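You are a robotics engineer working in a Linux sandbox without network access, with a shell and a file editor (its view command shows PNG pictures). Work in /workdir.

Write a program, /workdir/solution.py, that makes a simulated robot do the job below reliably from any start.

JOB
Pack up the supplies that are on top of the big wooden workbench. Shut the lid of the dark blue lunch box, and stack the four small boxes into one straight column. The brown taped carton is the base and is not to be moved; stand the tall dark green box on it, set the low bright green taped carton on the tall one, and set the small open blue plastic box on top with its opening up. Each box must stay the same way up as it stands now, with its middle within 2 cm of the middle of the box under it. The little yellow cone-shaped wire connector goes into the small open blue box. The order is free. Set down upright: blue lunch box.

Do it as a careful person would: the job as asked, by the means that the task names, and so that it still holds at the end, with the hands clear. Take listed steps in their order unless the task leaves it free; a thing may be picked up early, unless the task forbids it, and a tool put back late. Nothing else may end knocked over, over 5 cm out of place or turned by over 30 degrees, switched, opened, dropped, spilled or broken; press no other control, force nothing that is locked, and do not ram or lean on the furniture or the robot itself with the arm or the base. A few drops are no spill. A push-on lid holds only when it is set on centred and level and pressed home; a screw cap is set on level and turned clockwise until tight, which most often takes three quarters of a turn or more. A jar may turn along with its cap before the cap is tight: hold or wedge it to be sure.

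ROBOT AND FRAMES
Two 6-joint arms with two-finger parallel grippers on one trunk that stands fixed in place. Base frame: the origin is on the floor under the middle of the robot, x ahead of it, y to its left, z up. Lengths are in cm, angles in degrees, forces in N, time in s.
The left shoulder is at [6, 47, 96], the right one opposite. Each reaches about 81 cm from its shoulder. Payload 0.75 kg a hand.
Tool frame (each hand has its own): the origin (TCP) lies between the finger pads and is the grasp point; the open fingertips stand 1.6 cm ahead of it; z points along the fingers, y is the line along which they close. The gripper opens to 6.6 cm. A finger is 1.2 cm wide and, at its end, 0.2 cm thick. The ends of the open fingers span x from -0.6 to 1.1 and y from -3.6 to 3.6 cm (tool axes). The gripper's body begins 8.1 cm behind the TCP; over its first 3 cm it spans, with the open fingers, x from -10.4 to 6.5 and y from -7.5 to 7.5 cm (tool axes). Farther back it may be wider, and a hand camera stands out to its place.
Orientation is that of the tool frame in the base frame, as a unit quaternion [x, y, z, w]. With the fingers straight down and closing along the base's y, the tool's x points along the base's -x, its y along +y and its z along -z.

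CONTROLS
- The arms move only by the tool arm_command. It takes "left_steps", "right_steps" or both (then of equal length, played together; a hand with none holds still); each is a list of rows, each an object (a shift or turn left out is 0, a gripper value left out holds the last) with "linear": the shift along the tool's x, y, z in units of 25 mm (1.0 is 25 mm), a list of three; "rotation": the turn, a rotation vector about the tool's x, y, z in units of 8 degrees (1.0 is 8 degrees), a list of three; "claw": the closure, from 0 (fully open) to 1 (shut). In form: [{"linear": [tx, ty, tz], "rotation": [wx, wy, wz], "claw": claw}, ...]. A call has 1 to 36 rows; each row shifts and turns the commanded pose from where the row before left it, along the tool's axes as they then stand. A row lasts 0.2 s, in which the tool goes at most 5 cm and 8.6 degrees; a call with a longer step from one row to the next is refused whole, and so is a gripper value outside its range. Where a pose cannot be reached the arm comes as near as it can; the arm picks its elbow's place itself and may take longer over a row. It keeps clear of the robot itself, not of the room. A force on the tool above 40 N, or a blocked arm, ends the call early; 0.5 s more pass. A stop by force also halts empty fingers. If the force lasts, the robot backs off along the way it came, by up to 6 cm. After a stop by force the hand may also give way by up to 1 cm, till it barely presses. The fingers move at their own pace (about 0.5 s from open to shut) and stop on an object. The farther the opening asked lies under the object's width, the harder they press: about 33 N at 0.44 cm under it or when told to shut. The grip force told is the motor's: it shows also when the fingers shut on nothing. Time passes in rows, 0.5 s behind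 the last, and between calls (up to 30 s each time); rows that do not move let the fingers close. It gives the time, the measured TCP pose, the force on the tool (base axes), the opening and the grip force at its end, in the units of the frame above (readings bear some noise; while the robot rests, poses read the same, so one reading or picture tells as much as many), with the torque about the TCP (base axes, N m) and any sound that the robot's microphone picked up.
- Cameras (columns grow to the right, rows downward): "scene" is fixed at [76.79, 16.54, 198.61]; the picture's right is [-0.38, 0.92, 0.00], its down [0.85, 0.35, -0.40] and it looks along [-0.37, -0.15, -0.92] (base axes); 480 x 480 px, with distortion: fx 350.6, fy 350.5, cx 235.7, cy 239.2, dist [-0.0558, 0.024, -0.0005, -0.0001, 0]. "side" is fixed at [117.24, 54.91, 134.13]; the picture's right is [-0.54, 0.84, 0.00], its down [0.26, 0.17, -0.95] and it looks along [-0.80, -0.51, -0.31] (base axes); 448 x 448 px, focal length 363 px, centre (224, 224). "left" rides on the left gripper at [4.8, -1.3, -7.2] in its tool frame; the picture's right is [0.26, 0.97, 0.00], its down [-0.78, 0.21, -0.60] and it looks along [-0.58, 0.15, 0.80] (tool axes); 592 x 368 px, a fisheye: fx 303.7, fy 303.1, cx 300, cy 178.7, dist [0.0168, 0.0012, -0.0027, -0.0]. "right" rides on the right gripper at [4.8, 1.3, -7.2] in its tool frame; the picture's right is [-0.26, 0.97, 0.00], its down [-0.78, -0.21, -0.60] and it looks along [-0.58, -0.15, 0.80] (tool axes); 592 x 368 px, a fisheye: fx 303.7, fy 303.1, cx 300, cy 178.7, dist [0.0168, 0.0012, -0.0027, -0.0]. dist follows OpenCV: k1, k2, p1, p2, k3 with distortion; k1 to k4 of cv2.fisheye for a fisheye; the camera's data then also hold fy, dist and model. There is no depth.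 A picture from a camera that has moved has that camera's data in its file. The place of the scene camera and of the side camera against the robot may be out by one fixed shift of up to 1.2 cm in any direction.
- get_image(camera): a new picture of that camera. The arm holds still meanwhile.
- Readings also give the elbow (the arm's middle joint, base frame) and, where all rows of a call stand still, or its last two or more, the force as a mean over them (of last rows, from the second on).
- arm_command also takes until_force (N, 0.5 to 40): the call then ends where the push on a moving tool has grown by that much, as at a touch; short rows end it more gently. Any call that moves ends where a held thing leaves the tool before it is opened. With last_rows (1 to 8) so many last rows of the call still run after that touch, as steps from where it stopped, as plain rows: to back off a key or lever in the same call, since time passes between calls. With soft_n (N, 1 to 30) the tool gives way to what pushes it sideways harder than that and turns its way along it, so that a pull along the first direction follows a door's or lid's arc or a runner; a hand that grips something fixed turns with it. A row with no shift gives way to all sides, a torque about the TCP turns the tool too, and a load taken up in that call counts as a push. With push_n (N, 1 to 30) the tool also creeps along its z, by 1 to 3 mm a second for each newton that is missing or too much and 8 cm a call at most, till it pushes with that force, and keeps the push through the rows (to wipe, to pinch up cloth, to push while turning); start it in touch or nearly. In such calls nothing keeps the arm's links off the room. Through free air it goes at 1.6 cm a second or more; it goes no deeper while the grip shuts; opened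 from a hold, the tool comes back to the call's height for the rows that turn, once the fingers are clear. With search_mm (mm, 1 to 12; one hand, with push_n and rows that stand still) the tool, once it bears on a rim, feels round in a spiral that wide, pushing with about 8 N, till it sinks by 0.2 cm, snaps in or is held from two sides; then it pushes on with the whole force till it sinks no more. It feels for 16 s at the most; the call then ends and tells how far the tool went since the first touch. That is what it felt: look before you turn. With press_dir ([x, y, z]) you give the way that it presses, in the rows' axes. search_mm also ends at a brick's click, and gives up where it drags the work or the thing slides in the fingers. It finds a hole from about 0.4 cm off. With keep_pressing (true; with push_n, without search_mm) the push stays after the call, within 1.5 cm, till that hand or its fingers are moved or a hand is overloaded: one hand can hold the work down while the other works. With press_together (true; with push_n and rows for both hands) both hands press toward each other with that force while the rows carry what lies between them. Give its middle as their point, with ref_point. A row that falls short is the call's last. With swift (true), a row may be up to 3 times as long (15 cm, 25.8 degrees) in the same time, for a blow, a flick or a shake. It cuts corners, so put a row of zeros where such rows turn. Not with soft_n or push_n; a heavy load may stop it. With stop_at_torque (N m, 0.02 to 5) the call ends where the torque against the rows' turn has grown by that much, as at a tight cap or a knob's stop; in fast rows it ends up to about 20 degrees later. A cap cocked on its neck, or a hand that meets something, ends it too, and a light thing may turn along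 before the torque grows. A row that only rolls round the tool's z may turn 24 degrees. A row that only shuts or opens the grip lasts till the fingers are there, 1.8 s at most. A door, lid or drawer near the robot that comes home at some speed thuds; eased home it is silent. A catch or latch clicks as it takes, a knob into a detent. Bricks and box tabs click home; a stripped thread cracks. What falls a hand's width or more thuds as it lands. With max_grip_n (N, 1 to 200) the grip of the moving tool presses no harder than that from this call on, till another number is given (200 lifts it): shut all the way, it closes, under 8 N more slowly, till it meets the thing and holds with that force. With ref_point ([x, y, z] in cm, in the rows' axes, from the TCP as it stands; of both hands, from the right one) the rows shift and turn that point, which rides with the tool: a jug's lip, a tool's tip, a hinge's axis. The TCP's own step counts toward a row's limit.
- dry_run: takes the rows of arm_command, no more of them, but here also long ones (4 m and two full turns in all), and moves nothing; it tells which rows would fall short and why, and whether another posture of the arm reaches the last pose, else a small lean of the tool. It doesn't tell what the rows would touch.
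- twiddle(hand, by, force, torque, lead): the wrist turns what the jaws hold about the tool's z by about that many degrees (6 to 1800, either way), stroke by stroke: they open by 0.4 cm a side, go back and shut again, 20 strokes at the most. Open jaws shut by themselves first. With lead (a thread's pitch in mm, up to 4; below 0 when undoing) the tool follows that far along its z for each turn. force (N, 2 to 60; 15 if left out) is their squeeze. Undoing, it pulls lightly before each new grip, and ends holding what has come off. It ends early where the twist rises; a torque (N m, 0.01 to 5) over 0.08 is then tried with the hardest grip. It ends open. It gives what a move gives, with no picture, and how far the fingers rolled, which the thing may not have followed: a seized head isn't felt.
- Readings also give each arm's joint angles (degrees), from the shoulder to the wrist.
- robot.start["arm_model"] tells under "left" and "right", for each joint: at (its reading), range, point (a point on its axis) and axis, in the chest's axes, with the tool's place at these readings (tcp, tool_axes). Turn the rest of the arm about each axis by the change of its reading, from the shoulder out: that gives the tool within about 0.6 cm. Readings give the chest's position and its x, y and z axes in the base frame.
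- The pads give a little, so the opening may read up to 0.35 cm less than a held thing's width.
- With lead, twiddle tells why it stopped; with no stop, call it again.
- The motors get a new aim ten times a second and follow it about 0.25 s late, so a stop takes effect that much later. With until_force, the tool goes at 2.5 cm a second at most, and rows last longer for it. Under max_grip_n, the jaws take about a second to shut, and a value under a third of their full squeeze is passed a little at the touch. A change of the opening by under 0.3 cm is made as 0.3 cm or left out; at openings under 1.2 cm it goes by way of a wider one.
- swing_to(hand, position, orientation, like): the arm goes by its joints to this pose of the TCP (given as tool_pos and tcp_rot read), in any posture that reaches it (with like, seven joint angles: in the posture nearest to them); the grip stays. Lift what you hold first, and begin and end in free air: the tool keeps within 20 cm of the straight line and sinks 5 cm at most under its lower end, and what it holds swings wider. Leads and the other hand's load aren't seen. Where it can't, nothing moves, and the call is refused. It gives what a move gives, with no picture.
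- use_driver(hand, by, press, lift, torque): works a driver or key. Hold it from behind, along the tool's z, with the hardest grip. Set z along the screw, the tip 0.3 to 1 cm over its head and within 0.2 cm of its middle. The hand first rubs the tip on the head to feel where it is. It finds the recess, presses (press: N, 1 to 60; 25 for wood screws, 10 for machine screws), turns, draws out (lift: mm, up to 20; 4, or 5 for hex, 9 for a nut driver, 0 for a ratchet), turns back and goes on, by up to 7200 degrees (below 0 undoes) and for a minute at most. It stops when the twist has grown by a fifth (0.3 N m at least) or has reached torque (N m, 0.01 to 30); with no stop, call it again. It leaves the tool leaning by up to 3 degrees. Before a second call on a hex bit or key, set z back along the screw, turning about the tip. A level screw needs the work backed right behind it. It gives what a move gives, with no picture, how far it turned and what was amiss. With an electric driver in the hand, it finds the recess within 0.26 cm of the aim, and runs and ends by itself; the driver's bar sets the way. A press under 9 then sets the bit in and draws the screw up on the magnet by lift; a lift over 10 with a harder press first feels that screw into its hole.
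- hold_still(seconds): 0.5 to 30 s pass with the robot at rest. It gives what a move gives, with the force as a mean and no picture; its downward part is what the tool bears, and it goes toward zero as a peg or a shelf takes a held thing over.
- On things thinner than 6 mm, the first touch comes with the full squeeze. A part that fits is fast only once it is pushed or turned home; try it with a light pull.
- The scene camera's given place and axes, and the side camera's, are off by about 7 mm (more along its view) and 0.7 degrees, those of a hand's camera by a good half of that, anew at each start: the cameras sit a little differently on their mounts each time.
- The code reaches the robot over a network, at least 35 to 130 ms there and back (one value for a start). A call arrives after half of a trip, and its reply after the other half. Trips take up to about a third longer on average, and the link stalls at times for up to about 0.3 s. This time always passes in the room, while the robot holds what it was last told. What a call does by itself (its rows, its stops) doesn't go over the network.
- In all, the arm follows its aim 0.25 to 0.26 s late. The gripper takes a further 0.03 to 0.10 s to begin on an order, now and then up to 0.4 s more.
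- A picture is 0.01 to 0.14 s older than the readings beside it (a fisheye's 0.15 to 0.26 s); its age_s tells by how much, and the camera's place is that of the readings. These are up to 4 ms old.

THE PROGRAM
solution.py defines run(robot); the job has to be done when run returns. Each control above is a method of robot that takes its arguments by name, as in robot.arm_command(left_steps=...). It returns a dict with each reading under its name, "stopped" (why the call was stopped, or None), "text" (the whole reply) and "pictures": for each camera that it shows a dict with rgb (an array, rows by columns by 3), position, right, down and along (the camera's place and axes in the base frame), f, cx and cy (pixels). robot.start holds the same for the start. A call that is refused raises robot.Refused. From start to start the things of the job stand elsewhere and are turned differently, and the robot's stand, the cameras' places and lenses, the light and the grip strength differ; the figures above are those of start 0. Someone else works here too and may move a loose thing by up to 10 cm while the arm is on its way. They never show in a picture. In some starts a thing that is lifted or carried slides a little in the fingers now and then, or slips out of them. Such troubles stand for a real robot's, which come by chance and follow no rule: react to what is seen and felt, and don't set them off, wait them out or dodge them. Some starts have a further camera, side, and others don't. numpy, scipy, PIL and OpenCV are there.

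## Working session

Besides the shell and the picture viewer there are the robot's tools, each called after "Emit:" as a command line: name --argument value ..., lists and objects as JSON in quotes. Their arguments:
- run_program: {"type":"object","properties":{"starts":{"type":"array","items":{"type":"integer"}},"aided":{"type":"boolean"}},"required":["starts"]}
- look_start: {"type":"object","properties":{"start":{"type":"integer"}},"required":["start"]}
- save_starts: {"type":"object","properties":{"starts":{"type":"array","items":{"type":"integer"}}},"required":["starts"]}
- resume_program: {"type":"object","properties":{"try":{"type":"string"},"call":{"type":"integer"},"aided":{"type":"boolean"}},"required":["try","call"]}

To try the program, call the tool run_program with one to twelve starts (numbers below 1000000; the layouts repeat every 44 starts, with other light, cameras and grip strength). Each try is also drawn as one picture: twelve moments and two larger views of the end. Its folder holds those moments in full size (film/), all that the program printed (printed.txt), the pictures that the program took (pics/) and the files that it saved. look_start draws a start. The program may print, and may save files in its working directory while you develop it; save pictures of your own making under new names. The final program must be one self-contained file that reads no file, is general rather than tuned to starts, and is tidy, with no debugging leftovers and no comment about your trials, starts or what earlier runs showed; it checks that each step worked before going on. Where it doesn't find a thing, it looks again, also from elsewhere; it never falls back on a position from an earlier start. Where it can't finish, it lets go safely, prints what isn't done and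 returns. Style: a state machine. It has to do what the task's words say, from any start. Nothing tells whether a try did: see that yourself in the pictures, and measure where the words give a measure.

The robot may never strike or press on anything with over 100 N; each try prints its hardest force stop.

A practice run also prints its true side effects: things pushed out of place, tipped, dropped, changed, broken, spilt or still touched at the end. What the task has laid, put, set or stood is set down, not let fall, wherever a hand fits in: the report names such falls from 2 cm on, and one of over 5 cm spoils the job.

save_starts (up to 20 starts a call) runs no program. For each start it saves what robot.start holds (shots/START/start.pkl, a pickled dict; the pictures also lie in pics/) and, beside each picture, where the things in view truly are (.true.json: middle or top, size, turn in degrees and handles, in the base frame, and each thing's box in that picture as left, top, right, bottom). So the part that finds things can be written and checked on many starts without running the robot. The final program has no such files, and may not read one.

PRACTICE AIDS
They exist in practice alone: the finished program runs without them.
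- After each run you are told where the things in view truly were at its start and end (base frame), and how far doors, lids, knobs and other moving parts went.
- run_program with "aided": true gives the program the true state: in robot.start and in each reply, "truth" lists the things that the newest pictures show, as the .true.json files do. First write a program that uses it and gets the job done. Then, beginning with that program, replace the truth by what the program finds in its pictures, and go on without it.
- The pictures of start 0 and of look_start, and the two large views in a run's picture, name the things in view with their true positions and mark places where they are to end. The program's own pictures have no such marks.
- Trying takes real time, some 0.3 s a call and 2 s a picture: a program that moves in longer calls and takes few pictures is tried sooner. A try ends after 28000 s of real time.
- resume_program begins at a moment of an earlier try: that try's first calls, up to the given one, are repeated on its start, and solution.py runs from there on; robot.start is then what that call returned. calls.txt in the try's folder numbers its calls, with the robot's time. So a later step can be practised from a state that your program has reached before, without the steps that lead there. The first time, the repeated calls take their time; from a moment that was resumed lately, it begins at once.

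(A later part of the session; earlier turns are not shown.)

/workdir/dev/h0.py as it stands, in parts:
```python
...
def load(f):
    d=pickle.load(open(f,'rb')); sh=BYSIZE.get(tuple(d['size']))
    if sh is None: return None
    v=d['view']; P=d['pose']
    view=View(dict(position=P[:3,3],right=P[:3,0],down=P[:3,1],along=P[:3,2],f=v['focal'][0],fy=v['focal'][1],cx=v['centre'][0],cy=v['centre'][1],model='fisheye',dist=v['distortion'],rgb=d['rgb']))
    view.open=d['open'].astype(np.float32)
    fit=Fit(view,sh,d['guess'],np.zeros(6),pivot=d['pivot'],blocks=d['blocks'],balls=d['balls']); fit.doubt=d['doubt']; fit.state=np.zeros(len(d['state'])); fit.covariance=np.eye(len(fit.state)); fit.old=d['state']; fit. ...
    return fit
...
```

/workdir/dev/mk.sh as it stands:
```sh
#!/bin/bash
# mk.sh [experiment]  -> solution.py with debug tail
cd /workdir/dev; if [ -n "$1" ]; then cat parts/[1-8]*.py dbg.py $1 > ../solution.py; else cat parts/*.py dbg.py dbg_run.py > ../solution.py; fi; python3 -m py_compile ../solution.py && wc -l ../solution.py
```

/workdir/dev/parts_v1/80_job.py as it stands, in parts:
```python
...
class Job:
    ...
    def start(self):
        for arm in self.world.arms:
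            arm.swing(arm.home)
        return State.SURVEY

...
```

```bash
cd /workdir/dev; cat parts/60_plan.py
```

```text
# ---------------------------------------------------------------------------------- planning

def gaps(balls, blocks):
    """The least distance of each set of balls from the blocks."""
    gap = np.full(balls.shape[:-2], 50.0)
    for pose, size in blocks:
        out = np.abs((balls[..., :3] - pose[:3, 3]) @ pose[:3, :3]) - size / 2
        distances = norm(np.maximum(out, 0)) + np.minimum(out.max(-1), 0) - balls[..., 3]
        gap = np.minimum(gap, distances.min(-1))
    return gap


def heights(balls):
    return (balls[..., 2] - balls[..., 3]).min(-1) - BENCH


def strain(joints):
    """The cost of postures that are stretched, folded or near the wrist's dead point."""
    elbow, wrist = joints[..., 2], np.abs(joints[..., 4])
    cost = (4 * ramp(elbow, 60, 28) ** 2 + 10 * ramp(elbow, 43, 28) ** 2 + 3 * ramp(elbow, 135, 165) ** 2
            + 0.5 * ramp(wrist, 14, 4) + 0.5 * ramp(wrist, 70, 120))
    return np.where(allowed(joints), cost, np.inf)


def posture_costs(arm, poses, blocks, opening=WIDE_OPEN, room=2.5, least=0.25):
    """The cost of putting the tool at each of these poses: `room` around it is ample."""
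    joints = arm.joints_at(poses)
    costs = strain(joints)
    reached = np.isfinite(costs)
    balls = arm.balls_at(joints[reached], opening)
    gap = np.minimum(gaps(balls, blocks), heights(balls) + np.minimum(1.5 * heights(balls), 1.2))
    costs[reached] += np.where(gap > least, 4 * ramp(gap, room, least) ** 2, np.inf)
    return costs


def pitched(yaw, pitch):
    """The tool's axes when it points along yaw, dipped by pitch, with its camera underneath."""
    return turn(2, yaw) @ turn(1, 90 + np.asarray(pitch))


def backed(poses, distance):
    return poses @ pose_of(-np.multiply.outer(distance, Z))


@dataclass
class Grasps:
    """Ways to grip a thing: the tool's poses in the thing's frame, how far back along its fingers
    the hand is clear of the thing, and their costs; the opening, and the weight to be borne."""
    poses: np.ndarray
    gates: np.ndarray
    costs: np.ndarray
    opening: float
    weight: float = 0.0

    def __getitem__(self, index):
        return Grasps(self.poses[index], self.gates[index], self.costs[index], self.opening, self.weight)

    def overload(self, arm, places):
        """Per place of the thing and per grasp, from 0 to 1 as the shoulder nears its limit."""
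        joints = arm.joints_at(places[..., None, :, :] @ self.poses)
        return np.nan_to_num(ramp(burden(joints, self.weight), STRENGTH - 0.07, STRENGTH + 0.01))

    def access(self, arm, places, blocks):
        """Per place of the thing and per grasp, the cost of going in, lifting and backing out."""
        tools = places[..., None, :, :] @ self.poses
        costs = np.array([posture_costs(arm, poses, blocks, self.opening) for poses in
                          (tools, shifted(tools, 2 * Z), backed(tools, self.gates / 2),
                           backed(tools, self.gates + 1))])
        return costs.max(0) + 0.3 * costs.mean(0) + self.overload(arm, places)


def box_grasps(box, off_centre_cost):
    """Grips across the box's width near its top, from its near end or from above."""
    length, _, height = box.size
    depths = (2.5, 4) if height > 10 else (1.5, 2.8) if height > 5 else (1.1, 1.7)
    pitch, back, depth = grid(np.r_[12:40:4, 40:91:10], np.linspace(-1, 1, 7) * (length / 2 - 0.9), depths).T
    poses = pose_of(np.c_[-back, 0 * back, height / 2 - depth], pitched(0, pitch))
    slope = np.radians(pitch)
    gates = 1.8 + np.minimum((length / 2 - back + 1.8) / (np.cos(slope) + 1e-6), (depth + 1.8) / np.sin(slope))
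    costs = off_centre_cost * (back / 3) ** 2 + 0.2 * (depth == depths[0]) + 0.5 * (back < 0)
    body = carry_balls(poses, hand_balls(WIDE_OPEN)[24:])
    clear = ((back >= 0) | (pitch >= 50)) & (gaps(body, [(np.eye(4), box.size)]) > 1)
    clear &= heights(body) + BENCH + height / 2 > 0.15
    return Grasps(poses, gates, costs, WIDE_OPEN, box.weight)[clear]


def connector_grasps():
    """Grips from any side, with the fingertips just above the bench."""
    yaw, pitch = grid(np.arange(0, 360, 15), np.arange(40, 91, 10)).T
    poses = pose_of(axes=pitched(yaw, pitch))
    poses = shifted(poses, -poses[:, :3, :3] @ (FINGERTIP - 0.7 * Z) - 0.1 * Z)
    on_wings = np.sin(np.radians(yaw)) ** 2
    costs = 0.4 * on_wings + 1.5 * on_wings ** 3 + 0.01 * np.abs(pitch - 70)
    return Grasps(poses, np.full(len(yaw), 5.0), costs, 4.0)


def drop_poses(box, away):
    """Tool poses, in the open box's frame, with the fingertips in it; and their costs.

    The hand leans from the heading `away` in that frame, or from the nearer end of the box.
    """
    end = away - wrap(away, 180)
    way, tilt, roll, along, depth = grid(np.linspace(end, away, 3), np.arange(0, 46, 7.5), [-90, 0, 90],
                                         np.arange(-1, 3.1, 1), np.arange(2.5, 5.6, 0.5)).T
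    axes = pitched(way, 90 - tilt) @ turn(2, roll + way - end)
    tips = np.outer(along, turn(2, end) @ X) + np.outer(box.size[2] / 2 - depth, Z)
    poses = pose_of(tips - axes @ FINGERTIP, axes)
    points = carry(poses, finger_edges(RELEASE_OPENING, 26)[:, :2].reshape(-1, 3))
    room = np.maximum((box.size[:2] / 2 - 0.27 - np.abs(points[..., :2])).min(-1),
                      points[..., 2] - box.size[2] / 2).min(-1)
    costs = 1.5 * ramp(room, 0.9, 0.3) + 3 * np.maximum(4.8 - depth, 0)
    return Grasps(poses, depth + 1.8, costs, RELEASE_OPENING)[room > 0.3]


def pulling_touches(box, side):
    """Two ways to draw a box towards one of its long sides with one finger's pad: hooked behind
    the other side, or laid on the top. With each comes how far to aim below it."""
    _, width, height = box.size / 2
    for opening, offsets, depth, press, pitches, rolls in (
            (WIDE_OPEN, [-width - 0.6, -width - 1.1], 1.2, 0.0, np.arange(40, 66, 5), np.arange(0, 41, 10)),
            (3.6, [width - 1.0], -0.3, 2.8, [30], [75])):
        yaw, pitch, roll, back, offset = grid(np.arange(0, 71, 7.5), pitches, rolls, [0, 1.5, 2.5, 3.4], offsets).T
        axes = pitched(-side * yaw, pitch) @ turn(2, -side * roll)
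        tips = np.c_[-back, side * offset, np.full_like(back, height - depth)]
        poses = pose_of(tips - axes @ (FINGERTIP - side * Y * opening / 2), axes)
        points = np.pad(finger_edges(opening, 26).reshape(-1, 3), ((0, 0), (0, 1)))
        room = gaps(carry_balls(poses, np.r_[points, hand_balls(opening)]), [(np.eye(4), box.size)])
        gates = 1.8 + (depth + 1.8) / np.sin(np.radians(pitch))
        costs = ramp(room, 0.6, 0.2) + press * (1 + 0.1 * back)
        yield Grasps(poses, gates, costs, opening)[room > 0.15], press


def easing_shift(world, arm, box):
    """The shift along the bench that brings a gripped box near enough for the shoulder to lift it."""
    slant, length = grid(np.arange(-60, 61, 15), np.arange(0, 8.1, 0.5)).T
    shifts = turn(2, heading(arm.shoulder - box.middle) + slant) @ X * length[:, None]
    tools, blocks = shifted(arm.pose, shifts), world.obstacles(box)
    lanes = shifted(box.pose, np.multiply.outer([0.3, 0.6, 1], shifts))
    gap = gaps(carry_balls(lanes, box.balls()), blocks).min(0)
    free = (gap >= min(gap[0], 1.2)) & (box.corners(lanes[-1])[..., 0].min(-1) > world.front)
    excess = np.maximum(burden(arm.joints_at(tools), box.weight) - STRENGTH + 0.04, 0)
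    costs = 150 * excess + 0.3 * length + 0.3 * posture_costs(arm, tools, blocks, arm.opening)
    return shifts[np.where(free & np.isfinite(costs), costs, np.inf).argmin()]


def lid_arc(world, arm):
    """The poses in which the shut fingers push the lid over from behind, and their cost."""
    box = world.lunch_box
    angles = np.r_[105, np.arange(105, 19, -5), 5]
    touches = np.outer(3.2 + 2 * ramp(angles, 70, 20), X) + LID_THICKNESS * Z
    tips = carry(box.pose @ lid_pose(angles), touches[:, None])[:, 0]
    tips[0] -= 3.5 * box.pose[:3, 0]
    tips[-2, :2] = tips[-1, :2]
    facing = heading(box.pose[:3, 0])
    radial = wrap(heading(box.middle - arm.shoulder) - facing)
    yaw, first, last = grid([0, np.clip(radial, -20, 20)], [25, 35, 45], [55, 65, 75]).T[..., None]
    axes = pitched(facing + yaw, last + (first - last) * ramp(angles, 20, 105))
    poses = pose_of(tips - axes @ FINGERTIP, axes)
    costs = posture_costs(arm, poses, world.obstacles(box), 0).max(-1)
    costs += (np.abs(first - 35) + np.abs(last - 75))[:, 0] / 50
    return poses[costs.argmin()], costs.min()


@dataclass
class Transfer:
    """One arm takes a thing from where it stands, with one grasp, to the column or the bench.

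    With `press` the thing is not gripped but pulled along the bench.
    """
    cost: float
    arm: Arm
    thing: Thing
    start: np.ndarray
    grasp: Grasps
    place: np.ndarray = None
    support: Thing = None
    press: float = None
    joints_at_grip: np.ndarray = None


def cheapest(options):
    return min(options, key=lambda option: option.cost)


class Planner:
    """Chooses the next transfer. A layout maps things to poses, which may be still to come."""

    DETOUR = 2.5
    USUAL_FETCH = 4.5
    TIGHT = 9.0
    HOPELESS = 20.0
    PULL_LENGTH = 6.5

    def __init__(self, world, unstacking=False):
        self.world = world
        self.fixed = world.obstacles(*world.boxes, world.connector)
        self.layout = {thing: thing.pose for thing in world.placed() if thing is not world.lunch_box}
        self.pending = [box for box in world.boxes if box not in world.column or unstacking and box is world.pile[-1]]
        self.grasps = {box: box_grasps(box, 0.4 if box is world.open_box else 1.2) for box in self.pending}
        for grasps in self.grasps.values():
            grasps.costs += world.whims(len(grasps.costs))

    def blocks(self, layout, *without):
        return self.fixed + [(pose, thing.size) for thing, pose in layout.items() if thing not in without]

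    def ahead(self, layout, box):
        """The layout when it is this box's turn to go on to the column."""
        layout = dict(layout)
        for earlier in self.pending[:self.pending.index(box)]:
            support = self.world.under(earlier)
            layout[earlier] = shifted(layout[support], Z * (support.size[2] + earlier.size[2]) / 2)
        return layout

    def take(self, arm, box, layout):
        """The box's pose with either end towards the hand, and the cost of each grasp on each."""
        ends = layout[box] @ pose_of(axes=turn(2, [0, 180]))
        return ends, self.grasps[box].access(arm, ends, self.blocks(layout, box)) + self.grasps[box].costs

    def put(self, arm, box):
        """The box's poses on the column in every heading, and the cost of each grasp at each."""
        layout, support = self.ahead(self.layout, box), self.world.under(box)
        yaws = np.arange(0, 360, 7.5)
        places = shifted(layout[support] @ pose_of(axes=turn(2, yaws)), Z * (support.size[2] + box.size[2]) / 2)
        grasps = self.grasps[box]
        costs = grasps.access(arm, places, self.blocks(layout, box)) + 5 * grasps.overload(arm, places) ** 4
        return places, costs + 0.5 * np.abs(np.sin(np.radians(yaws)))[:, None]

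    def stack(self, arm, box):
        (ends, take), (places, put) = self.take(arm, box, self.layout), self.put(arm, box)
        costs = take.min(0) + put.min(0)
        best = costs.argmin()
        return Transfer(costs[best], arm, box, ends[take[:, best].argmin()], self.grasps[box][best],
                        places[put[:, best].argmin()], self.world.under(box))

    def drop(self, arm, layout):
        """How the arm best reaches into the open box, and the cost."""
        box = self.world.open_box
        drops = drop_poses(box, heading(layout[box][:3, 3] - arm.shoulder) - heading(layout[box][:3, 0]))
        costs = drops.costs + 0.5 * drops.access(arm, layout[box], self.blocks(layout, box, self.world.connector))
        return drops[costs.argmin()], costs.min()

    def fetch(self, layout):
        connector, grasps, options = self.world.connector, connector_grasps(), []
        for arm in self.world.arms:
            costs = grasps.access(arm, layout[connector], self.blocks(layout, connector)) + grasps.costs
            if np.isfinite(costs.min()):
                costs += self.drop(arm, layout)[1]
            options.append(Transfer(costs.min(), arm, connector, layout[connector], grasps[costs.argmin()]))
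        return cheapest(options)

    def fetches(self, layout):
        """The connector's transfer before each of the boxes that are still to be stacked."""
        return [self.fetch(self.ahead(layout, box)) for box in self.pending]

    def grip_cost(self, box, layout):
        """How hard a box will be to grip when its turn comes."""
        later = self.ahead(layout, box)
        return min(self.HOPELESS, *[self.take(arm, box, later)[1].min() for arm in self.world.arms])

    def pull(self, layout):
        """The best way to draw the low box, which the base can hem in, out sideways."""
        box = self.world.low_box
        blocks, best = self.blocks(layout, box), Transfer(np.inf, None, box, None, None)
        for slant, end, side in itertools.product((0, -45, 45), layout[box] @ pose_of(axes=turn(2, [0, 180])), (-1, 1)):
            if slant and best.cost < self.TIGHT:
                break
            way = shifted(end, np.outer([0, 0.5, 1], side * self.PULL_LENGTH * turn(2, slant) @ end[:3, 1]))
            gap = gaps(carry_balls(way, box.balls()), blocks)
            if gap[1:].min() < min(gap[0], 1.5) - 0.5 or box.corners(way[-1])[:, 0].min() < self.world.front:
                continue
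            after = self.grip_cost(box, {**layout, box: way[-1]})
            for arm, (touches, press) in itertools.product(self.world.arms, pulling_touches(box, side)):
                costs = touches.access(arm, way, blocks).max(0) + touches.costs + 0.1 * after
                costs += self.world.whims(len(costs))
                if costs.min() < best.cost:
                    best = Transfer(costs.min(), arm, box, end, touches[costs.argmin()], way[-1], press=press)
        return best

    def hindrances(self, layout):
        """How hard each thing will be to get at when its turn comes."""
        world, costs = self.world, {box: self.grip_cost(box, layout) for box in self.pending}
        if costs.get(world.low_box, 0) > self.TIGHT:
            costs[world.low_box] = min(costs[world.low_box], self.TIGHT + 0.5 * self.pull(layout).cost)
        if world.connector in layout:
            costs[world.connector] = np.clip(cheapest(self.fetches(layout)).cost - self.USUAL_FETCH, 0, self.HOPELESS)
        return costs

    def free_spots(self, box):
        """Poses on the bench among the things of the job, in every heading, and their costs."""
        front = self.world.front
        x, y, yaw = grid(np.arange(front + 3, CLUTTER_X - 8, 2.5), np.arange(-45, 46, 3.0),
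                         np.arange(0, 360, 15.0)).T
        spots = pose_of(np.c_[x, y, np.full_like(x, BENCH + box.size[2] / 2)], turn(2, yaw)).reshape(-1, 24, 4, 4)
        foot = carry_balls(spots, box.balls()[box.balls()[:, 2] < 0.01 - box.size[2] / 2] + [0, 0, 1, 0])
        gap = gaps(foot, self.blocks(self.layout, box))
        return spots, np.where((foot[..., 0].min(-1) > front) & (gap > 2), 2 * ramp(gap, 5, 2), np.inf)

    def by_spot(self, arm, box, spots, blocks, costs):
        """For each spot, the best of the grasps with these costs elsewhere, and its whole cost."""
        chosen = np.argsort(costs)[:24]
        chosen = chosen[costs[chosen] <= costs.min() + 2]
        table = np.full(spots.shape[:2] + (len(chosen),), np.inf)
        if np.isfinite(costs.min()):
            facing = np.abs(wrap(heading(spots[..., :3, 0]) - heading(spots[..., :3, 3] - arm.shoulder))) < 110
            table[facing] = self.grasps[box][chosen].access(arm, spots[facing], blocks) + costs[chosen]
        return chosen[table.argmin(-1)], table.min(-1)

    def set_aside(self, box, limit=np.inf):
        """The best transfer of a box to a spot on the bench from which it can go on, or None.

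        Its cost takes in the way on to the column and what the other things are hindered by then.
        """
        spots, costs = self.free_spots(box)
        spots[np.isinf(costs)] = np.nan
        later = self.blocks(self.ahead(self.layout, box), box)
        onward = np.min([self.by_spot(arm, box, spots, later, self.put(arm, box)[1].min(0)
                                      + self.grasps[box].costs)[1] for arm in self.world.arms], axis=0)
        costs += np.minimum(onward, np.roll(onward, 12, 1)) + self.DETOUR
        transfer = None
        for arm in self.world.arms:
            ends, take = self.take(arm, box, self.layout)
            grasps, totals = self.by_spot(arm, box, spots, self.blocks(self.layout, box), take.min(0))
            totals += costs
            for _ in range(10):
                best = np.unravel_index(totals.argmin(), totals.shape)
                if totals[best] >= limit:
                    break
                hindrances = self.hindrances({**self.layout, box: spots[best]})
                cost = totals[best] + sum(hindrances.values()) - hindrances[box]
                if cost < limit:
                    limit, end = cost, ends[take[:, grasps[best]].argmin()]
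                    transfer = Transfer(cost, arm, box, end, self.grasps[box][grasps[best]], spots[best])
                totals[norm(spots[..., :2, 3] - spots[best][:2, 3]) < 7] = np.inf
        return transfer

    def hems_in(self, top, box):
        """Whether a box that cannot be got at could be if the top box were off the column."""
        layout = {thing: pose for thing, pose in self.layout.items() if thing is not top}
        return any(np.isfinite(self.take(arm, box, layout)[1].min()) for arm in self.world.arms)

    def clear_top(self):
        top = self.world.pile[-1]
        transfer = Planner(self.world, unstacking=True).set_aside(top)
        if transfer is None:
            raise Trouble(f"no arm can take the {top.name} off the column")
        return transfer

    def next_transfer(self):
        """The connector or the next box, unless it pays to move some box on the bench first."""
        arms, first, top = self.world.arms, self.pending[0], self.world.pile[-1]
        if top in self.pending[1:]:
            return self.clear_top()
        fetches = self.fetches(self.layout) if self.world.connector in self.layout else []
        fetch_now = fetches and fetches[0].cost < cheapest(fetches).cost + 0.5
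        if fetch_now and fetches[0].cost < self.USUAL_FETCH + self.DETOUR:
            return fetches[0]
        direct = cheapest(self.stack(arm, first) for arm in arms)
        hindrances = self.hindrances(self.layout)
        transfer, gain = fetches[0] if fetch_now else direct, 0
        for box in self.pending:
            least = min((self.put(arm, box)[1] + self.grasps[box].costs).min() for arm in arms)
            own = min(direct.cost, 2 * self.HOPELESS) if box is first else least + hindrances[box]
            cost = own + sum(hindrances.values()) - hindrances[box]
            detour = self.set_aside(box, cost - gain) if cost - gain > least + self.DETOUR else None
            if detour:
                transfer, gain = detour, cost - detour.cost
        if not gain and self.TIGHT < hindrances.get(self.world.low_box, 0) < self.grip_cost(self.world.low_box, self.layout):
            return self.pull(self.layout)
        if np.isfinite(transfer.cost):
            return transfer
        if top is self.world.base or not self.hems_in(top, first):
            raise Trouble(f"no arm can take the {first.name} to the column")
        return self.clear_top()
```

```bash
cd /workdir/dev; cat parts/70_skills.py parts/80_job.py; cat dbg_run.py
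```

```text
# ------------------------------------------------------------------------------------ skills

class Skills:
    """The single acts that the job is made of. Each checks itself and raises Trouble if it fails."""

    def __init__(self, world, eyes):
        self.world, self.eyes = world, eyes

    def travel(self, arm, goals, room=3.5):
        """Go to the first of these postures that a clear path leads to."""
        def first_path():
            for router in (Router(self.world, arm, room * share) for share in (1, 0.5)):
                for path in (router.route(goal) for goal in goals if allowed(goal)):
                    if path is not None:
                        return path
            raise Trouble(f"no clear way for the {arm.side} arm")

        arm.persist(first_path, 2.0 if arm.load else 4.0)

    def go(self, arm, poses, room=3.5):
        joints = arm.joints_at(np.reshape(poses, (-1, 4, 4)))
        self.travel(arm, [*nearest_wrist(joints, arm.joints), *joints[:1]], room)

    def park(self, arm):
        if np.abs(arm.joints - arm.home).max() > 3:
            self.travel(arm, [arm.home])
        arm.extra_lag[:] = 0

    def withdraw(self, arm):
        """Take an empty hand out from between the things, back along its fingers, and park it."""
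        if gaps(arm.balls_at(arm.joints), self.world.blocks()) < 2.5:
            with contextlib.suppress(Trouble):
                arm.slide(shifted(backed(arm.pose, 6), Z), within=3)
        self.park(arm)

    def other_views(self):
        """Pictures of the bench by every camera, from one place after another."""
        for camera in ("scene", "side"):
            if camera in self.eyes.robot.start["pictures"]:
                yield self.eyes.picture(camera)
        for inward, arm in itertools.product((40, 0, 70), self.world.arms):
            way = turn(2, -inward * arm.outward) @ X
            with contextlib.suppress(Trouble):
                arm.set_opening(WIDE_OPEN)
                self.go(arm, pose_of(arm.shoulder + 36 * way + 26 * Z, pitched(heading(way), 75)), 7)
                view = self.eyes.hand_view(arm)
                self.park(arm)
                yield view

    def look_at(self, arm, thing, poses, room):
        """Sight a thing from the best of these viewpoints, and from elsewhere if that fails."""
        for _ in range(2):
            self.go(arm, poses[:4], room + 0.5)
            if self.eyes.sight(arm, thing):
                return
            poses = poses[norm(poses[:, :3, 3] - arm.pose[:3, 3]) > 6]
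        raise Trouble(f"the {thing.name} is not where it was")

    def inspect(self, arm, thing, distance=24, elevation=35, room=3.0, facing=None):
        self.look_at(arm, thing, viewpoints(self.world, arm, [(thing, thing.pose)], distance, elevation, room,
                                            facing), room)

    def shut_lid(self):
        """Push the lid over, then press on it harder and harder until its catch clicks."""
        world, box = self.world, self.world.lunch_box
        arm = min(world.arms, key=lambda arm: lid_arc(world, arm)[1])
        poses, cost = lid_arc(world, arm)
        if np.isinf(cost):
            raise Trouble("no arm can reach the lid")
        poses = poses if world.lid_angle else poses[[-2, -2, -1]]
        before, clicks = box.middle, arm.clicks
        arm.set_opening(0, max_grip_n=10)
        self.go(arm, poses[0])
        if self.eyes.survey(self.eyes.picture("scene"), [box]) or norm(box.middle - before) > 1.5:
            raise Trouble("the lunch box is not where it was")
        arm.follow(arm.line(poses[1:-1]), 1.2, touching=True)
        world.set_lid(0)
        arm.touch_down(shifted(poses[-1], Z), 3.5)
        with contextlib.suppress(Stopped):
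            for force in range(4, 50, 3 + 6 * world.setbacks):
                if arm.clicks == clicks:
                    arm.press(force)
        arm.slide(poses[-2], within=1.5)
        world.latched = arm.clicks > clicks
        if not world.latched:
            raise Trouble("the lid's catch did not click")

    def enter(self, arm, thing, grasp, tolerance):
        """Line the fingers up with a thing by the hand's camera, then go in along them."""
        self.go(arm, backed(thing.pose @ grasp.poses, grasp.gates + 1.2))
        for attempt in range(7):
            if not self.eyes.sight(arm, thing):
                raise Trouble(f"the {thing.name} does not show in front of the fingers")
            gate = backed(thing.pose @ grasp.poses, grasp.gates)
            off = np.abs(inverse(gate) @ arm.pose)[:2, 3]
            if attempt and (off < np.array(tolerance) + 0.02 * attempt).all():
                return arm.slide(thing.pose @ grasp.poses)
            arm.slide(gate, within=min(tolerance))
        raise Trouble(f"the fingers do not line up with the {thing.name}")

    def reach(self, transfer):
        """Bring the open fingers to where a transfer begins."""
        arm, thing, grasp = transfer.arm, transfer.thing, transfer.grasp
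        thing.pose = transfer.start
        arm.set_opening(WIDE_OPEN)
        self.inspect(arm, thing, facing=heading((thing.pose @ grasp.poses)[:3, 2]))
        arm.set_opening(grasp.opening)
        self.enter(arm, thing, grasp, (0.35, 0.2 if thing is self.world.connector else 0.1))

    def pull(self, transfer):
        """Draw a box along the bench with one finger."""
        arm, box = transfer.arm, transfer.thing
        self.reach(transfer)
        before, tool = box.middle, shifted(arm.pose, -transfer.press * Z)
        goal = shifted(tool, (transfer.place - transfer.start)[:3, 3])
        with contextlib.suppress(Stopped):
            arm.follow(arm.line([tool, goal]), 0.6, touching=True)
        arm.slide(shifted(backed(arm.pose, transfer.grasp.gates), Z), within=1.5)
        self.park(arm)
        if self.eyes.survey(self.eyes.picture("scene"), [box]) or norm(box.middle - before) < 1:
            raise Trouble(f"the {box.name} did not follow the finger")

    def pick(self, transfer):
        arm, thing, grasp = transfer.arm, transfer.thing, transfer.grasp
        self.reach(transfer)
        with contextlib.suppress(Stopped):
            arm.set_opening(0, max_grip_n=thing.squeeze)
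        if not thing.fills(arm.opening):
            self.let_go(arm, grasp)
            raise Trouble(f"the fingers missed the {thing.name}")
        place = (inverse(thing.pose) @ arm.pose)[:3, 3]
        if thing is not self.world.connector:
            place[1] = 0
        arm.grip = inverse(pose_of(place, grasp.poses[:3, :3]))
        if burden(arm.joints, thing.weight) > STRENGTH - 0.02:
            with contextlib.suppress(Trouble):
                arm.slide(shifted(arm.pose, easing_shift(self.world, arm, thing) - 0.2 * Z), within=1)
            transfer.start = thing.stood_under(arm.pose @ arm.grip)
        arm.load, transfer.joints_at_grip = thing, arm.joints
        arm.slide(shifted(arm.pose, 2.5 * Z), pace=0.8, within=1)

    def set_down(self, transfer, tool):
        """Lower the load by feel to where it stands when the tool has about this pose."""
        arm = transfer.arm
        self.go(arm, shifted(tool, 4.5 * Z))
        arm.touch_down(shifted(tool, 3.5 * Z), 7, step=0.7)
        self.let_go(arm, transfer.grasp)

    def put_back(self, transfer):
        """Set the load down again where it was taken up."""
        arm = transfer.arm
        with contextlib.suppress(Stopped):
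            arm.slide(shifted(arm.pose, 2.5 * Z), within=2)
        self.set_down(transfer, arm.pose_at(transfer.joints_at_grip))
        transfer.thing.pose = transfer.start

    def let_go(self, arm, grasp):
        """Open the fingers, centre them again if they spring aside, and back out along them."""
        held = arm.pose
        if arm.load:
            thing, arm.load = arm.load, None
            thing.pose = held @ arm.grip
            self.world.settle(thing)
        arm.set_opening(max(grasp.opening, arm.opening + 0.6))
        aside = (inverse(held) @ arm.pose)[1, 3]
        centred = arm.pose @ pose_of(-aside * Y)
        if abs(aside) > 0.1:
            arm.slide(backed(centred, 0.7), pace=0.6, within=1.5)
        arm.slide(backed(centred, grasp.gates + 1), within=1.5)

    def stow(self, arm):
        """Take the connector in the hand down into the open box."""
        box, planner = self.world.open_box, Planner(self.world)
        drop, cost = planner.drop(arm, planner.layout)
        if np.isinf(cost):
            raise Trouble("the open box is out of reach")
        self.go(arm, backed(box.pose @ drop.poses, drop.gates + 3))
        if not self.eyes.sight(arm, box):
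            self.inspect(arm, box, elevation=50)
        self.enter(arm, box, drop, (0.2, 0.3))
        self.let_go(arm, drop)
        if not self.peek(arm):
            raise Trouble("the wire connector does not show in the open box")

    def peek(self, arm):
        """Look down into the open box; whether the connector is in it."""
        world, box = self.world, self.world.open_box
        world.connector.pose = None
        arm.set_opening(WIDE_OPEN)
        self.inspect(arm, box, distance=22, elevation=75)
        world.stowed = self.eyes.holds_connector(self.eyes.hand_view(arm))
        self.park(arm)
        return world.stowed

    def watch(self, watcher, arm, goal):
        """Correct by the other hand's camera how the load sits in the hand; its miss of a goal."""
        load = self.eyes.gauge(watcher, arm.load, arm.pose @ arm.grip)
        grip = inverse(arm.pose) @ load
        if abs(grip[1, 3]) > 2.2 or abs(grip[1, 1]) < np.cos(np.radians(12)):
            raise Trouble(f"the {arm.load.name} does not show square between the fingers")
        arm.grip = grip
        return between(load, goal)

    def hover(self, watcher, arm, goal):
        """Bring the load level to a pose in the air."""
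        for attempt in range(5):
            arm.slide(goal @ inverse(arm.grip), pace=0.8, within=0.25)
            miss = self.watch(watcher, arm, goal)
            if norm(miss[:2]) < 0.4 + 0.1 * attempt and norm(miss[3:5]) < 2.5 + 0.5 * attempt:
                return
        raise Trouble(f"the {arm.load.name} does not come over its place")

    def stack(self, transfer):
        """Set a box on the column while the other hand's camera watches it."""
        world, arm, box, support = self.world, transfer.arm, transfer.thing, transfer.support
        watcher, place = world.other(arm), transfer.place.copy()
        inward = (arm.shoulder - place[:3, 3]) * [1, 1, 0]
        self.go(arm, shifted(place, 4.5 * Z + 4 * inward / norm(inward)) @ inverse(arm.grip))
        watcher.set_opening(WIDE_OPEN)
        sights = [(box, place), (support, support.pose), (box, arm.pose @ arm.grip)]
        self.look_at(watcher, support, viewpoints(world, watcher, sights, 28, 35, 4), 3)
        if norm(self.watch(watcher, arm, arm.pose @ arm.grip)[:3]) > 1.5:
            arm.slide(sights[-1][1] @ inverse(arm.grip), pace=0.8, within=1)
            self.eyes.sight(watcher, support)
        place[:2, 3] = support.middle[:2]
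        for tolerance in (0.7, 0.9, 1.2):
            self.hover(watcher, arm, shifted(place, 1.6 * Z))
            arm.touch_down(place @ inverse(arm.grip))
            miss = self.watch(watcher, arm, place)
            if max(norm(miss[:2]), abs(miss[2])) < tolerance:
                break
            arm.slide(shifted(arm.pose, 1.5 * Z), pace=0.8, within=1)
        else:
            raise Trouble(f"the {box.name} does not settle on its place")
        self.let_go(arm, transfer.grasp)
        box.pose = self.eyes.gauge(watcher, box, box.pose)
        world.settle(box)

    def measure_pile(self):
        """Measure from both sides how each box of the pile stands on the one under it."""
        world, pile = self.world, self.world.pile
        weights, sums = np.zeros((len(pile) - 1, 3, 3)), np.zeros((len(pile) - 1, 3))
        for arm in world.arms:
            with contextlib.suppress(Trouble):
                arm.set_opening(WIDE_OPEN)
                self.look_at(arm, pile[-1], viewpoints(world, arm, [(box, box.pose) for box in pile], 34, 25, 5), 4)
                view = self.eyes.hand_view(arm)
                seen = [self.eyes.measure(view, box, box.pose) for box in pile]
                ray = (pile[-1].middle - view.pose[:3, 3]) * [1, 1, 0]
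                weight = np.eye(3) - 0.85 * np.outer(ray, ray) / (ray @ ray)
                for index, (lower, upper) in enumerate(zip(seen, seen[1:])):
                    if lower is not None and upper is not None:
                        weights[index] += weight
                        sums[index] += weight @ (upper - lower)[:3, 3]
            self.park(arm)
        for index in reversed(range(len(pile) - 1)):
            if not weights[index].any():
                raise Trouble(f"the {pile[index + 1].name} does not show on the {pile[index].name}")
            middle = pile[index + 1].middle - np.linalg.solve(weights[index], sums[index])
            pile[index].pose = shifted(pile[index].pose, (middle - pile[index].middle) * [1, 1, 0])


# --------------------------------------------------------------------------------------- job

class State(Enum):
    SURVEY = auto()
    SEARCH = auto()
    ALIGN = auto()
    PLAN = auto()
    LID = auto()
    PULL = auto()
    PICK = auto()
    STOW = auto()
    SET_ASIDE = auto()
    STACK = auto()
    CHECK = auto()
    RECOVER = auto()
    FINISH = auto()
    DONE = auto()


class Job:
    """The state machine: each state has a method of its name that returns the next state."""

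    MOST_TROUBLES, MOST_IN_A_ROW, MOST_TRANSFERS = 16, 7, 30
    TRIES_AT_LID = TRIES_AT_SEARCH = 3

    def __init__(self, robot):
        self.world = World(robot)
        self.eyes = Eyes(robot, self.world)
        self.skills = Skills(self.world, self.eyes)
        self.failures = (Trouble, robot.Refused)
        self.troubles = Counter()
        self.transfer, self.transfers = None, 0
        self.missing, self.given_up = [], []
        self.aligned = self.checked = False

    def run(self):
        state = State.SURVEY
        while state is not State.DONE:
            try:
                state = getattr(self, state.name.lower())()
            except self.failures as trouble:
                print(f"{state.name}: {trouble}")
                self.troubles[state] += 1
                self.world.setbacks += 1
                hopeless = (sum(self.troubles.values()) >= self.MOST_TROUBLES
                            or self.world.setbacks >= self.MOST_IN_A_ROW
                            or self.troubles[State.SEARCH] >= self.TRIES_AT_SEARCH)
                state = State.FINISH if hopeless else State.RECOVER

    @property
    def handled(self):
        return self.transfer and self.transfer.thing

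    def survey(self):
        for arm in sorted(self.world.arms, key=lambda arm: -arm.pose[0, 3]):
            self.skills.park(arm)
        self.missing = self.eyes.survey(self.eyes.picture("scene"), self.world.standing(), [self.handled])
        return State.SEARCH if set(self.missing) - set(self.given_up) else State.PLAN

    def search(self):
        """Look for what is missing from elsewhere. The boxes are stacked even without the connector."""
        connector = self.world.connector
        if self.missing == [self.handled] == [connector] and self.skills.peek(self.transfer.arm):
            return State.SURVEY
        for view in self.skills.other_views():
            self.missing = self.eyes.survey(view, self.missing, insist_on=self.missing)
            if not self.missing:
                return State.PLAN
        if self.missing != [connector]:
            raise Trouble(f"the {self.missing[0].name} is not to be found")
        connector.pose, self.given_up = None, [connector]
        return State.PLAN

    def align(self):
        """A first look by each hand from well away ties its camera to the scene camera."""
        for arm in self.world.arms:
            box = min(self.world.boxes[1:], key=lambda box: norm(box.middle - arm.shoulder))
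            arm.set_opening(WIDE_OPEN)
            self.skills.inspect(arm, box, distance=36, elevation=45, room=7)
            self.skills.park(arm)
        self.aligned = True
        return State.PLAN

    def plan(self):
        world = self.world
        stacked = world.column == world.boxes
        if not self.aligned:
            return State.ALIGN
        if not world.latched and self.troubles[State.LID] < self.TRIES_AT_LID:
            return State.LID
        if not self.checked and (stacked or world.pile != world.column):
            return State.CHECK
        if stacked or self.transfers >= self.MOST_TRANSFERS:
            return State.FINISH
        self.transfers += 1
        self.transfer = Planner(world).next_transfer()
        return State.PICK if self.transfer.press is None else State.PULL

    def lid(self):
        self.skills.shut_lid()
        self.world.setbacks = 0
        return State.SURVEY

    def pull(self):
        self.skills.pull(self.transfer)
        return State.SURVEY

    def pick(self):
        self.checked = False
        self.skills.pick(self.transfer)
        if self.transfer.thing is self.world.connector:
            return State.STOW
        return State.STACK if self.transfer.support else State.SET_ASIDE

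    def stow(self):
        self.skills.stow(self.transfer.arm)
        self.world.setbacks = 0
        return State.SURVEY

    def set_aside(self):
        self.skills.set_down(self.transfer, self.transfer.place @ inverse(self.transfer.arm.grip))
        return State.SURVEY

    def stack(self):
        self.skills.stack(self.transfer)
        self.world.setbacks = 0
        return State.SURVEY

    def check(self):
        self.skills.measure_pile()
        self.checked = True
        return State.PLAN

    def recover(self):
        """Empty the hands, park them, and start afresh from what the cameras show."""
        if self.handled in self.world.placed():
            self.world.settle(self.handled)
        for arm in sorted(self.world.arms, key=lambda arm: arm.load is not None):
            if arm.load:
                self.skills.put_back(self.transfer)
            self.skills.withdraw(arm)
        for arm in self.world.arms:
            arm.forget_error()
        self.aligned = self.checked = False
        return State.SURVEY

    def finish(self):
        """Leave the hands empty and clear, and tell how the job stands."""
        world = self.world
        for arm in sorted(world.arms, key=lambda arm: arm.load is not None):
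            with contextlib.suppress(*self.failures):
                if arm.load:
                    self.skills.put_back(self.transfer)
            with contextlib.suppress(*self.failures):
                if arm.load:
                    arm.touch_down(arm.pose, arm.pose[2, 3] - BENCH)
                    self.skills.let_go(arm, self.transfer.grasp)
                self.skills.withdraw(arm)
        undone = [f"the {thing.name} was not found" for thing in self.missing]
        undone += [f"the {box.name} is not on the column" for box in world.boxes[len(world.column):]]
        if not undone and not self.checked:
            undone.append("the column could not be measured")
        if not world.stowed:
            undone.append("the wire connector is not in the open box")
        if not world.latched:
            undone.append("the lunch box's lid is not latched")
        print("Not done: " + "; ".join(undone) if undone else "The job is done.")
        return State.DONE


def run(robot):
    Job(robot).run()
def run(robot):
    P = Proxy(robot); instrument(P)
    try: Job(P).run()
    except Exception: log(traceback.format_exc()); print(traceback.format_exc()[-700:])
```

```bash
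cd /workdir/dev; ./mk.sh; cat dbg.py; cat lg.sh
```

```text
2262 ../solution.py


# ---- debug tail
import pickle, time, traceback
np.set_printoptions(linewidth=200, suppress=True, precision=2)
NAMES = {'brown carton': 'box of cabinet screws', 'tall dark green box': 'screw box', 'bright green carton': 'box of brads',
         'open blue box': 'wall box', 'wire connector': 'wire connector', 'lunch box': 'lunch box'}
LOG = open('log.txt', 'w')
def log(*a): print(*a, file=LOG, flush=True)
class Proxy:
    def __init__(s, robot): s.r = robot; s.start = robot.start; s.Refused = robot.Refused; s.n = 0; s.calls = [('start', {}, robot.start)]; s.truth = {}; s.seen(robot.start); s.pic = 0
    def seen(s, o):
        for t in o.get('truth', []) or []:
            if t['centre'][0] < 78 or t['name'] != 'wire connector': s.truth[t['name']] = t
    def __getattr__(s, n):
        def f(**k):
            o = getattr(s.r, n)(**k); s.n += 1; s.seen(o)
            if n != 'get_image':
                h = k.get('hand') or ('left' if 'left_steps' in k else 'right')
                extra = [l for l in o['text'].split('\n') if not l.startswith(('stops so far', 'stopped in', 'left_', 'right_', 'chest', 'time_s', 'left joints', 'right joints', 'truth'))]
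                log('  #%d t%.0f %s %s' % (s.n, o['time_s'], h[0], len(k.get(h + '_steps', [])) or n), np.array(o[h + '_tool_pos']), 'q', np.delete(o[h + '_joint angles'], 2).round().astype(int),
                    'F', np.round(o[h + '_ft_force']).astype(int), 'w', o[h + '_gripper_width'], o[h + '_finger_force'], {a: b for a, b in k.items() if n == 'arm_command' and 'steps' not in a} or '', o['stopped'] or '', str(extra)[:300] if extra else '')
            else: s.pic += 1; log('  #%d pic %s' % (s.n, k['camera']))
            return o
        return f
FITS = []
def drawfit(im, f, col=(255, 0, 255)):
    rel = f.relative(f.state); eye = inverse(rel)[:3, 3]
    for e in f.shape.edges:
        m, h = e.middle, e.half
        if max((eye - m) @ a for a in e.faces) > 0:
            uv = f.view.pixels(carry(rel, m + np.linspace(-1, 1, 9)[:, None] * h))
            if np.abs(uv).max() < 3000: cv2.polylines(im, [(uv * 8).astype(np.int32)], False, col, 1, cv2.LINE_AA, 3)
def instrument(P):
    import copy
    def wrapm(cls, name, after=None, before=None):
        old = getattr(cls, name)
        def new(self, *a, **k):
            if before: before(self, *a, **k)
            r = old(self, *a, **k)
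            if after: after(self, r, *a, **k)
            return r
        setattr(cls, name, new)
    def init_after(f, r, *a, **k): f.made = (P.n, f.view.pose.copy(), f.view.open.copy() if f.view.fisheye else None)
    wrapm(Fit, '__init__', init_after)
    def polish_after(f, r, *a, **k):
        if not f.view.fisheye or len(f.shape.edges) == 6 and f.outline <= .9: return
        im = getattr(f.view, 'im', None)
        if im is None: im = f.view.im = (f.view.rgb * (0.7 + 0.3 * f.view.open[..., None])).astype(np.uint8); f.view.k = 0
        drawfit(im, f, (255, 0, 255) if sound(f) else (255, 0, 0)); f.view.k += 1
        txt = '#%d f%.2f s%.2f o%.2f x%.1f' % (P.n, f.fill, f.shown, f.outline, norm(f.state))
        cv2.putText(im, txt, (3, 368 - 16 * f.view.k + 10), 0, 0.5, (0, 0, 0), 3); cv2.putText(im, txt, (3, 368 - 16 * f.view.k + 10), 0, 0.5, (255, 255, 0), 1)
        cv2.imwrite('fit%03d.jpg' % P.n, im[..., ::-1])
        log('    fit', f.shape.size, txt, 'pose', f.pose[:3, 3], 'yaw%.1f lean%.1f' % (heading(f.pose[:3, 0]), lean(f.pose)), 'cam', (f.state @ f.doubt.T)[6:])
        if DUMP: pickle.dump(dict(rgb=f.view.rgb.astype(np.uint8), view={k: getattr(f.view, k) for k in ('focal', 'centre', 'fisheye', 'distortion')}, pose=f.made[1], open=f.made[2] > .5, size=f.shape.size, guess=f.guess, doubt=f.doubt, pivot=f.pivot, blocks=f.blocks, balls=f.balls, state=f.state), open('fit%03d_%d.pkl' % (P.n, f.view.k), 'wb'))
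    wrapm(Fit, 'polish', lambda f, r, *a: len(f.shape.edges) == 6 and polish_after(f, r)); wrapm(Fit, 'solve', lambda f, r: polish_after(r, r))
    def follow_after(arm, r, path, *a, **k): log('    follow miss', between(arm.pose_at(path[-1]), arm.pose), 'dq', arm.joints - path[-1], 'moved', (path[-1] - path[0]).round(1))
    wrapm(Arm, 'follow', follow_after)
    def tr(name):
        t = P.truth.get(NAMES[name]); return '' if not t else 'truth %s yaw %s tilt %s' % (t['centre'], t.get('yaw'), t.get('tilt'))
    def survey_after(e, r, *a, **k):
        for t in a[1]: log('    survey', t.name, None if t.pose is None else (t.middle, round(float(heading(t.pose[:3, 0])))), tr(t.name))
        log('    missing', [t.name for t in r])
    wrapm(Eyes, 'survey', survey_after)
    def spilt_after(e, r, view):
        box = e.world.open_box; mouth = grid(*[cells(l - 1, 0.2) for l in box.size[:2]], [box.size[2] / 2]); red, green, blue = view.sample(view.rgb, view.pixels(carry(inverse(view.pose) @ box.pose, mouth))[None])[0].T
        log('    == holds', r, 'count', (blue < 0.9 * green - 1).sum(), 'ray', box.middle - view.pose[:3, 3], tr('wire connector'), tr('open blue box'))
        cv2.imwrite('peek%03d.png' % P.n, view.rgb.astype(np.uint8)[..., ::-1])
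    wrapm(Eyes, 'holds_connector', spilt_after)
    wrapm(Skills, 'measure_pile', lambda s, r: [log('    == pile', b.name, s.world.offset(b), tr(b.name)) for b in s.world.pile[1:]])
    wrapm(Eyes, 'sight', lambda e, r, arm, thing, *a, **k: log('    sight', arm.side, thing.name, 'OK' if r else 'FAIL', 'err', arm.error, 'rel', (inverse(thing.pose) @ arm.pose)[:3, 3], tr(thing.name)))
    def tdesc(s, t): log('==', t.arm.side, t.thing.name, 'pitch %.0f' % np.degrees(np.arcsin(-t.grasp.poses[2, 2])), t.grasp.poses[:3, 3], 'gate %.1f' % t.grasp.gates, None if t.place is None else (t.place[:3, 3], round(float(heading(t.place[:3, 0])))), t.support and t.support.name)
    wrapm(Skills, 'reach', before=tdesc)
    W = {}
    def g_after(e, now, w, box, prior):
        ref = e.world.under(box); a, b = P.truth.get(NAMES[box.name]), P.truth.get(NAMES[ref.name])
        ray = now[:3, 3] - (w.pose @ w.mount)[:3, 3]; h = ray * [1, 1, 0] / norm(ray[:2]); B = np.array([h, np.cross(Z, h), Z])
        er = None if not a or not b else [B @ ((p[:3, 3] - ref.middle) - (np.array(a['centre']) - b['centre'])) for p in (prior, W['seen'], now)]
        log('    watch', 'off', e.world.offset(box) + now[:3, 3] - box.middle, 'lean %.1f' % lean(now), 'd%.0f el%.0f' % (norm(ray), -np.degrees(np.arcsin(ray[2] / norm(ray)))), *([] if er is None else ['ERR prior', er[0], 'seen', er[1], 'fused', er[2], 'tilt', a.get('tilt')]))
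    wrapm(Eyes, 'measure', lambda e, r, *a: W.update(seen=r)); wrapm(Eyes, 'gauge', g_after)
    wrapm(Arm, 'touch_down', lambda arm, r, goal, *a, **k: log('    == touched at %.1f above goal' % (arm.pose[2, 3] - goal[2, 3]), a))
    for st in State:
        if hasattr(Job, st.name.lower()): wrapm(Job, st.name.lower(), before=lambda j, n=st.name: log('=====', n, 'cpu %.0f' % time.process_time()))
    oldinit = Trouble.__init__
    def ti(s, *a): oldinit(s, *a); log('!!!!', *a)
    Trouble.__init__ = ti
    return wrapm
DUMP = True
#!/bin/bash
# compact log of a run
grep "==\|!!!\|watch\|FAIL\|click\|max_grip\|Error\|stopped" /workdir/runs/$1/log.txt | grep -v "PLAN\|SURVEY\|== place\|===== PICK\|^  #.*stopped in" | cut -c1-${2:-200}
```

Emit:
run_program --starts '[37,81]' --aided true

```text
start 37: the program ran to its end; ended at 10 s after 8 calls; force stops 0; side effects: none; picture: runs/036_start37/film.png
truly, at the start (base frame, cm): lunch box lid middle [47.8, -44.0, 101.0], turned to 105.0 degrees (shut 0.0, open 105.0); screw box middle [66.4, -20.2, 97.5], turned 0.0 degrees; box of cabinet screws middle [66.5, -7.4, 93.0], turned 35.0 degrees; box of brads middle [56.5, 7.9, 92.0], turned 0.0 degrees; wall box middle [68.5, 37.2, 93.5], turned 0.0 degrees; wire connector middle [61.5, 23.5, 91.2], turned 77.0 degrees
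truly, at the end (base frame, cm): lunch box lid middle [47.8, -44.0, 101.0], turned to 105.0 degrees (shut 0.0, open 105.0); screw box middle [66.4, -20.2, 97.5], turned 0.0 degrees; box of cabinet screws middle [66.5, -7.4, 93.0], turned 35.0 degrees; box of brads middle [56.5, 7.9, 92.0], turned 0.0 degrees; wall box middle [68.5, 37.2, 93.5], turned 0.0 degrees; wire connector middle [61.5, 23.5, 91.2], turned 77.0 degrees; lunch box middle [59.0, -44.0, 92.1], turned 90.0 degrees
truly, parts that move: lunch box lid turns from 0 (shut) to 105 (open) degrees: 105 at the start, 105 to 105 on the way, 105 at the end
1, in run
    try: Job(P).run()
         ~~~~~~~~~~^^
  File "solution.py", line 2038, in run
    state = getattr(self, state.name.lower())()
  File "solution.py", line 2210, in new
    r = old(self, *a, **k)
  File "solution.py", line 2055, in survey
    self.missing = self.eyes.survey(self.eyes.picture("scene"), self.world.standing(), [self.handled])
                                    ~~~~~~~~~~~~~~~~~^^^^^^^^^
  File "solution.py", line 1053, in picture
    arm.read(reply)
    ~~~~~~~~^^^^^^^
  File "solution.py", line 693, in read
    axes = Rotation.from_quat(reply[f"{self.side}_tcp_rot"]).as_matrix()
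                              ~~~~~^^^^^^^^^^^^^^^^^^^^^^^^
KeyError: 'left_tcp_rot'

start 81: the program ran to its end; ended at 11 s after 9 calls; force stops 0; side effects: none; picture: runs/036_start81/film.png
truly, at the start (base frame, cm): lunch box lid middle [47.8, -44.0, 101.0], turned to 105.0 degrees (shut 0.0, open 105.0); screw box middle [66.4, -20.2, 97.5], turned 0.0 degrees; box of cabinet screws middle [66.5, -7.4, 93.0], turned 35.0 degrees; box of brads middle [56.5, 7.9, 92.0], turned 0.0 degrees; wall box middle [68.5, 37.2, 93.5], turned 0.0 degrees; wire connector middle [61.5, 23.5, 91.2], turned 77.0 degrees
truly, at the end (base frame, cm): lunch box lid middle [47.8, -44.0, 101.0], turned to 105.0 degrees (shut 0.0, open 105.0); screw box middle [66.4, -20.2, 97.5], turned 0.0 degrees; box of cabinet screws middle [66.5, -7.4, 93.0], turned 35.0 degrees; box of brads middle [56.5, 7.9, 92.0], turned 0.0 degrees; wall box middle [68.5, 37.2, 93.5], turned 0.0 degrees; wire connector middle [61.5, 23.5, 91.2], turned 77.0 degrees; lunch box middle [59.0, -44.0, 92.1], turned 90.0 degrees
truly, parts that move: lunch box lid turns from 0 (shut) to 105 (open) degrees: 105 at the start, 105 to 105 on the way, 105 at the end
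1, in run
    try: Job(P).run()
         ~~~~~~~~~~^^
  File "solution.py", line 2038, in run
    state = getattr(self, state.name.lower())()
  File "solution.py", line 2210, in new
    r = old(self, *a, **k)
  File "solution.py", line 2055, in survey
    self.missing = self.eyes.survey(self.eyes.picture("scene"), self.world.standing(), [self.handled])
                                    ~~~~~~~~~~~~~~~~~^^^^^^^^^
  File "solution.py", line 1053, in picture
    arm.read(reply)
    ~~~~~~~~^^^^^^^
  File "solution.py", line 693, in read
    axes = Rotation.from_quat(reply[f"{self.side}_tcp_rot"]).as_matrix()
                              ~~~~~^^^^^^^^^^^^^^^^^^^^^^^^
KeyError: 'left_tcp_rot'
```

```bash
cd /workdir; ls runs/035_start37 | head -30; ls runs/035_start37/pics | head; cat runs/035_start37/pics/$(ls runs/035_start37/pics | grep 'left.json' | sed -n 3p); python3 - <<'E'
import pickle
s=pickle.load(open('/workdir/shots/3/start.pkl','rb'))
print({k:v for k,v in s['pictures']['left'].items() if k!='rgb'})
print(s['left_tool_pos'], s['left_tcp_rot'], s['left_joint angles'])
E
```

```text
calls.txt
film
film.png
fit011.jpg
fit011_1.pkl
fit011_2.pkl
fit015.jpg
fit015_1.pkl
fit015_2.pkl
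fit034.jpg
fit034_1.pkl
fit037.jpg
fit037_1.pkl
fit039.jpg
fit039_1.pkl
fit081.jpg
fit081_1.pkl
fit089.jpg
fit089_1.pkl
fit098.jpg
fit098_1.pkl
fit124.jpg
fit124_1.pkl
fit133.jpg
fit133_1.pkl
fit138.jpg
fit138_1.pkl
fit142.jpg
fit142_1.pkl
fit146.jpg
000_left.json
000_left.png
000_right.json
000_right.png
000_scene.json
000_scene.png
000_side.json
000_side.png
009_scene.json
009_scene.png
{"position": [43.26, 16.15, 105.17], "right": [-0.5038, 0.8508, -0.1493], "down": [0.1346, 0.2481, 0.9593], "along": [0.8533, 0.4633, -0.2396], "f": 303.7, "cx": 300.0, "cy": 178.7, "fy": 303.1, "dist": [0.0168, 0.0012, -0.0027, -0.0], "model": "fisheye", "age_s": 0.175}{'position': array([ 25.49,  45.68, 125.63]), 'right': array([-0.2569,  0.9664,  0.002 ]), 'down': array([0.779 , 0.2059, 0.5922]), 'along': array([ 0.5719,  0.1537, -0.8058]), 'f': 303.7, 'cx': 300.0, 'cy': 178.7, 'fy': 303.1, 'dist': array([ 0.0168,  0.0012, -0.0027, -0.    ]), 'model': 'fisheye', 'age_s': 0.173}
[30.04, 46.98, 118.54] [-0.001, 1.0, 0.0, -0.003] [0.1, -17.4, 0.0, 83.6, 0.0, 114.2, 0.1]
```

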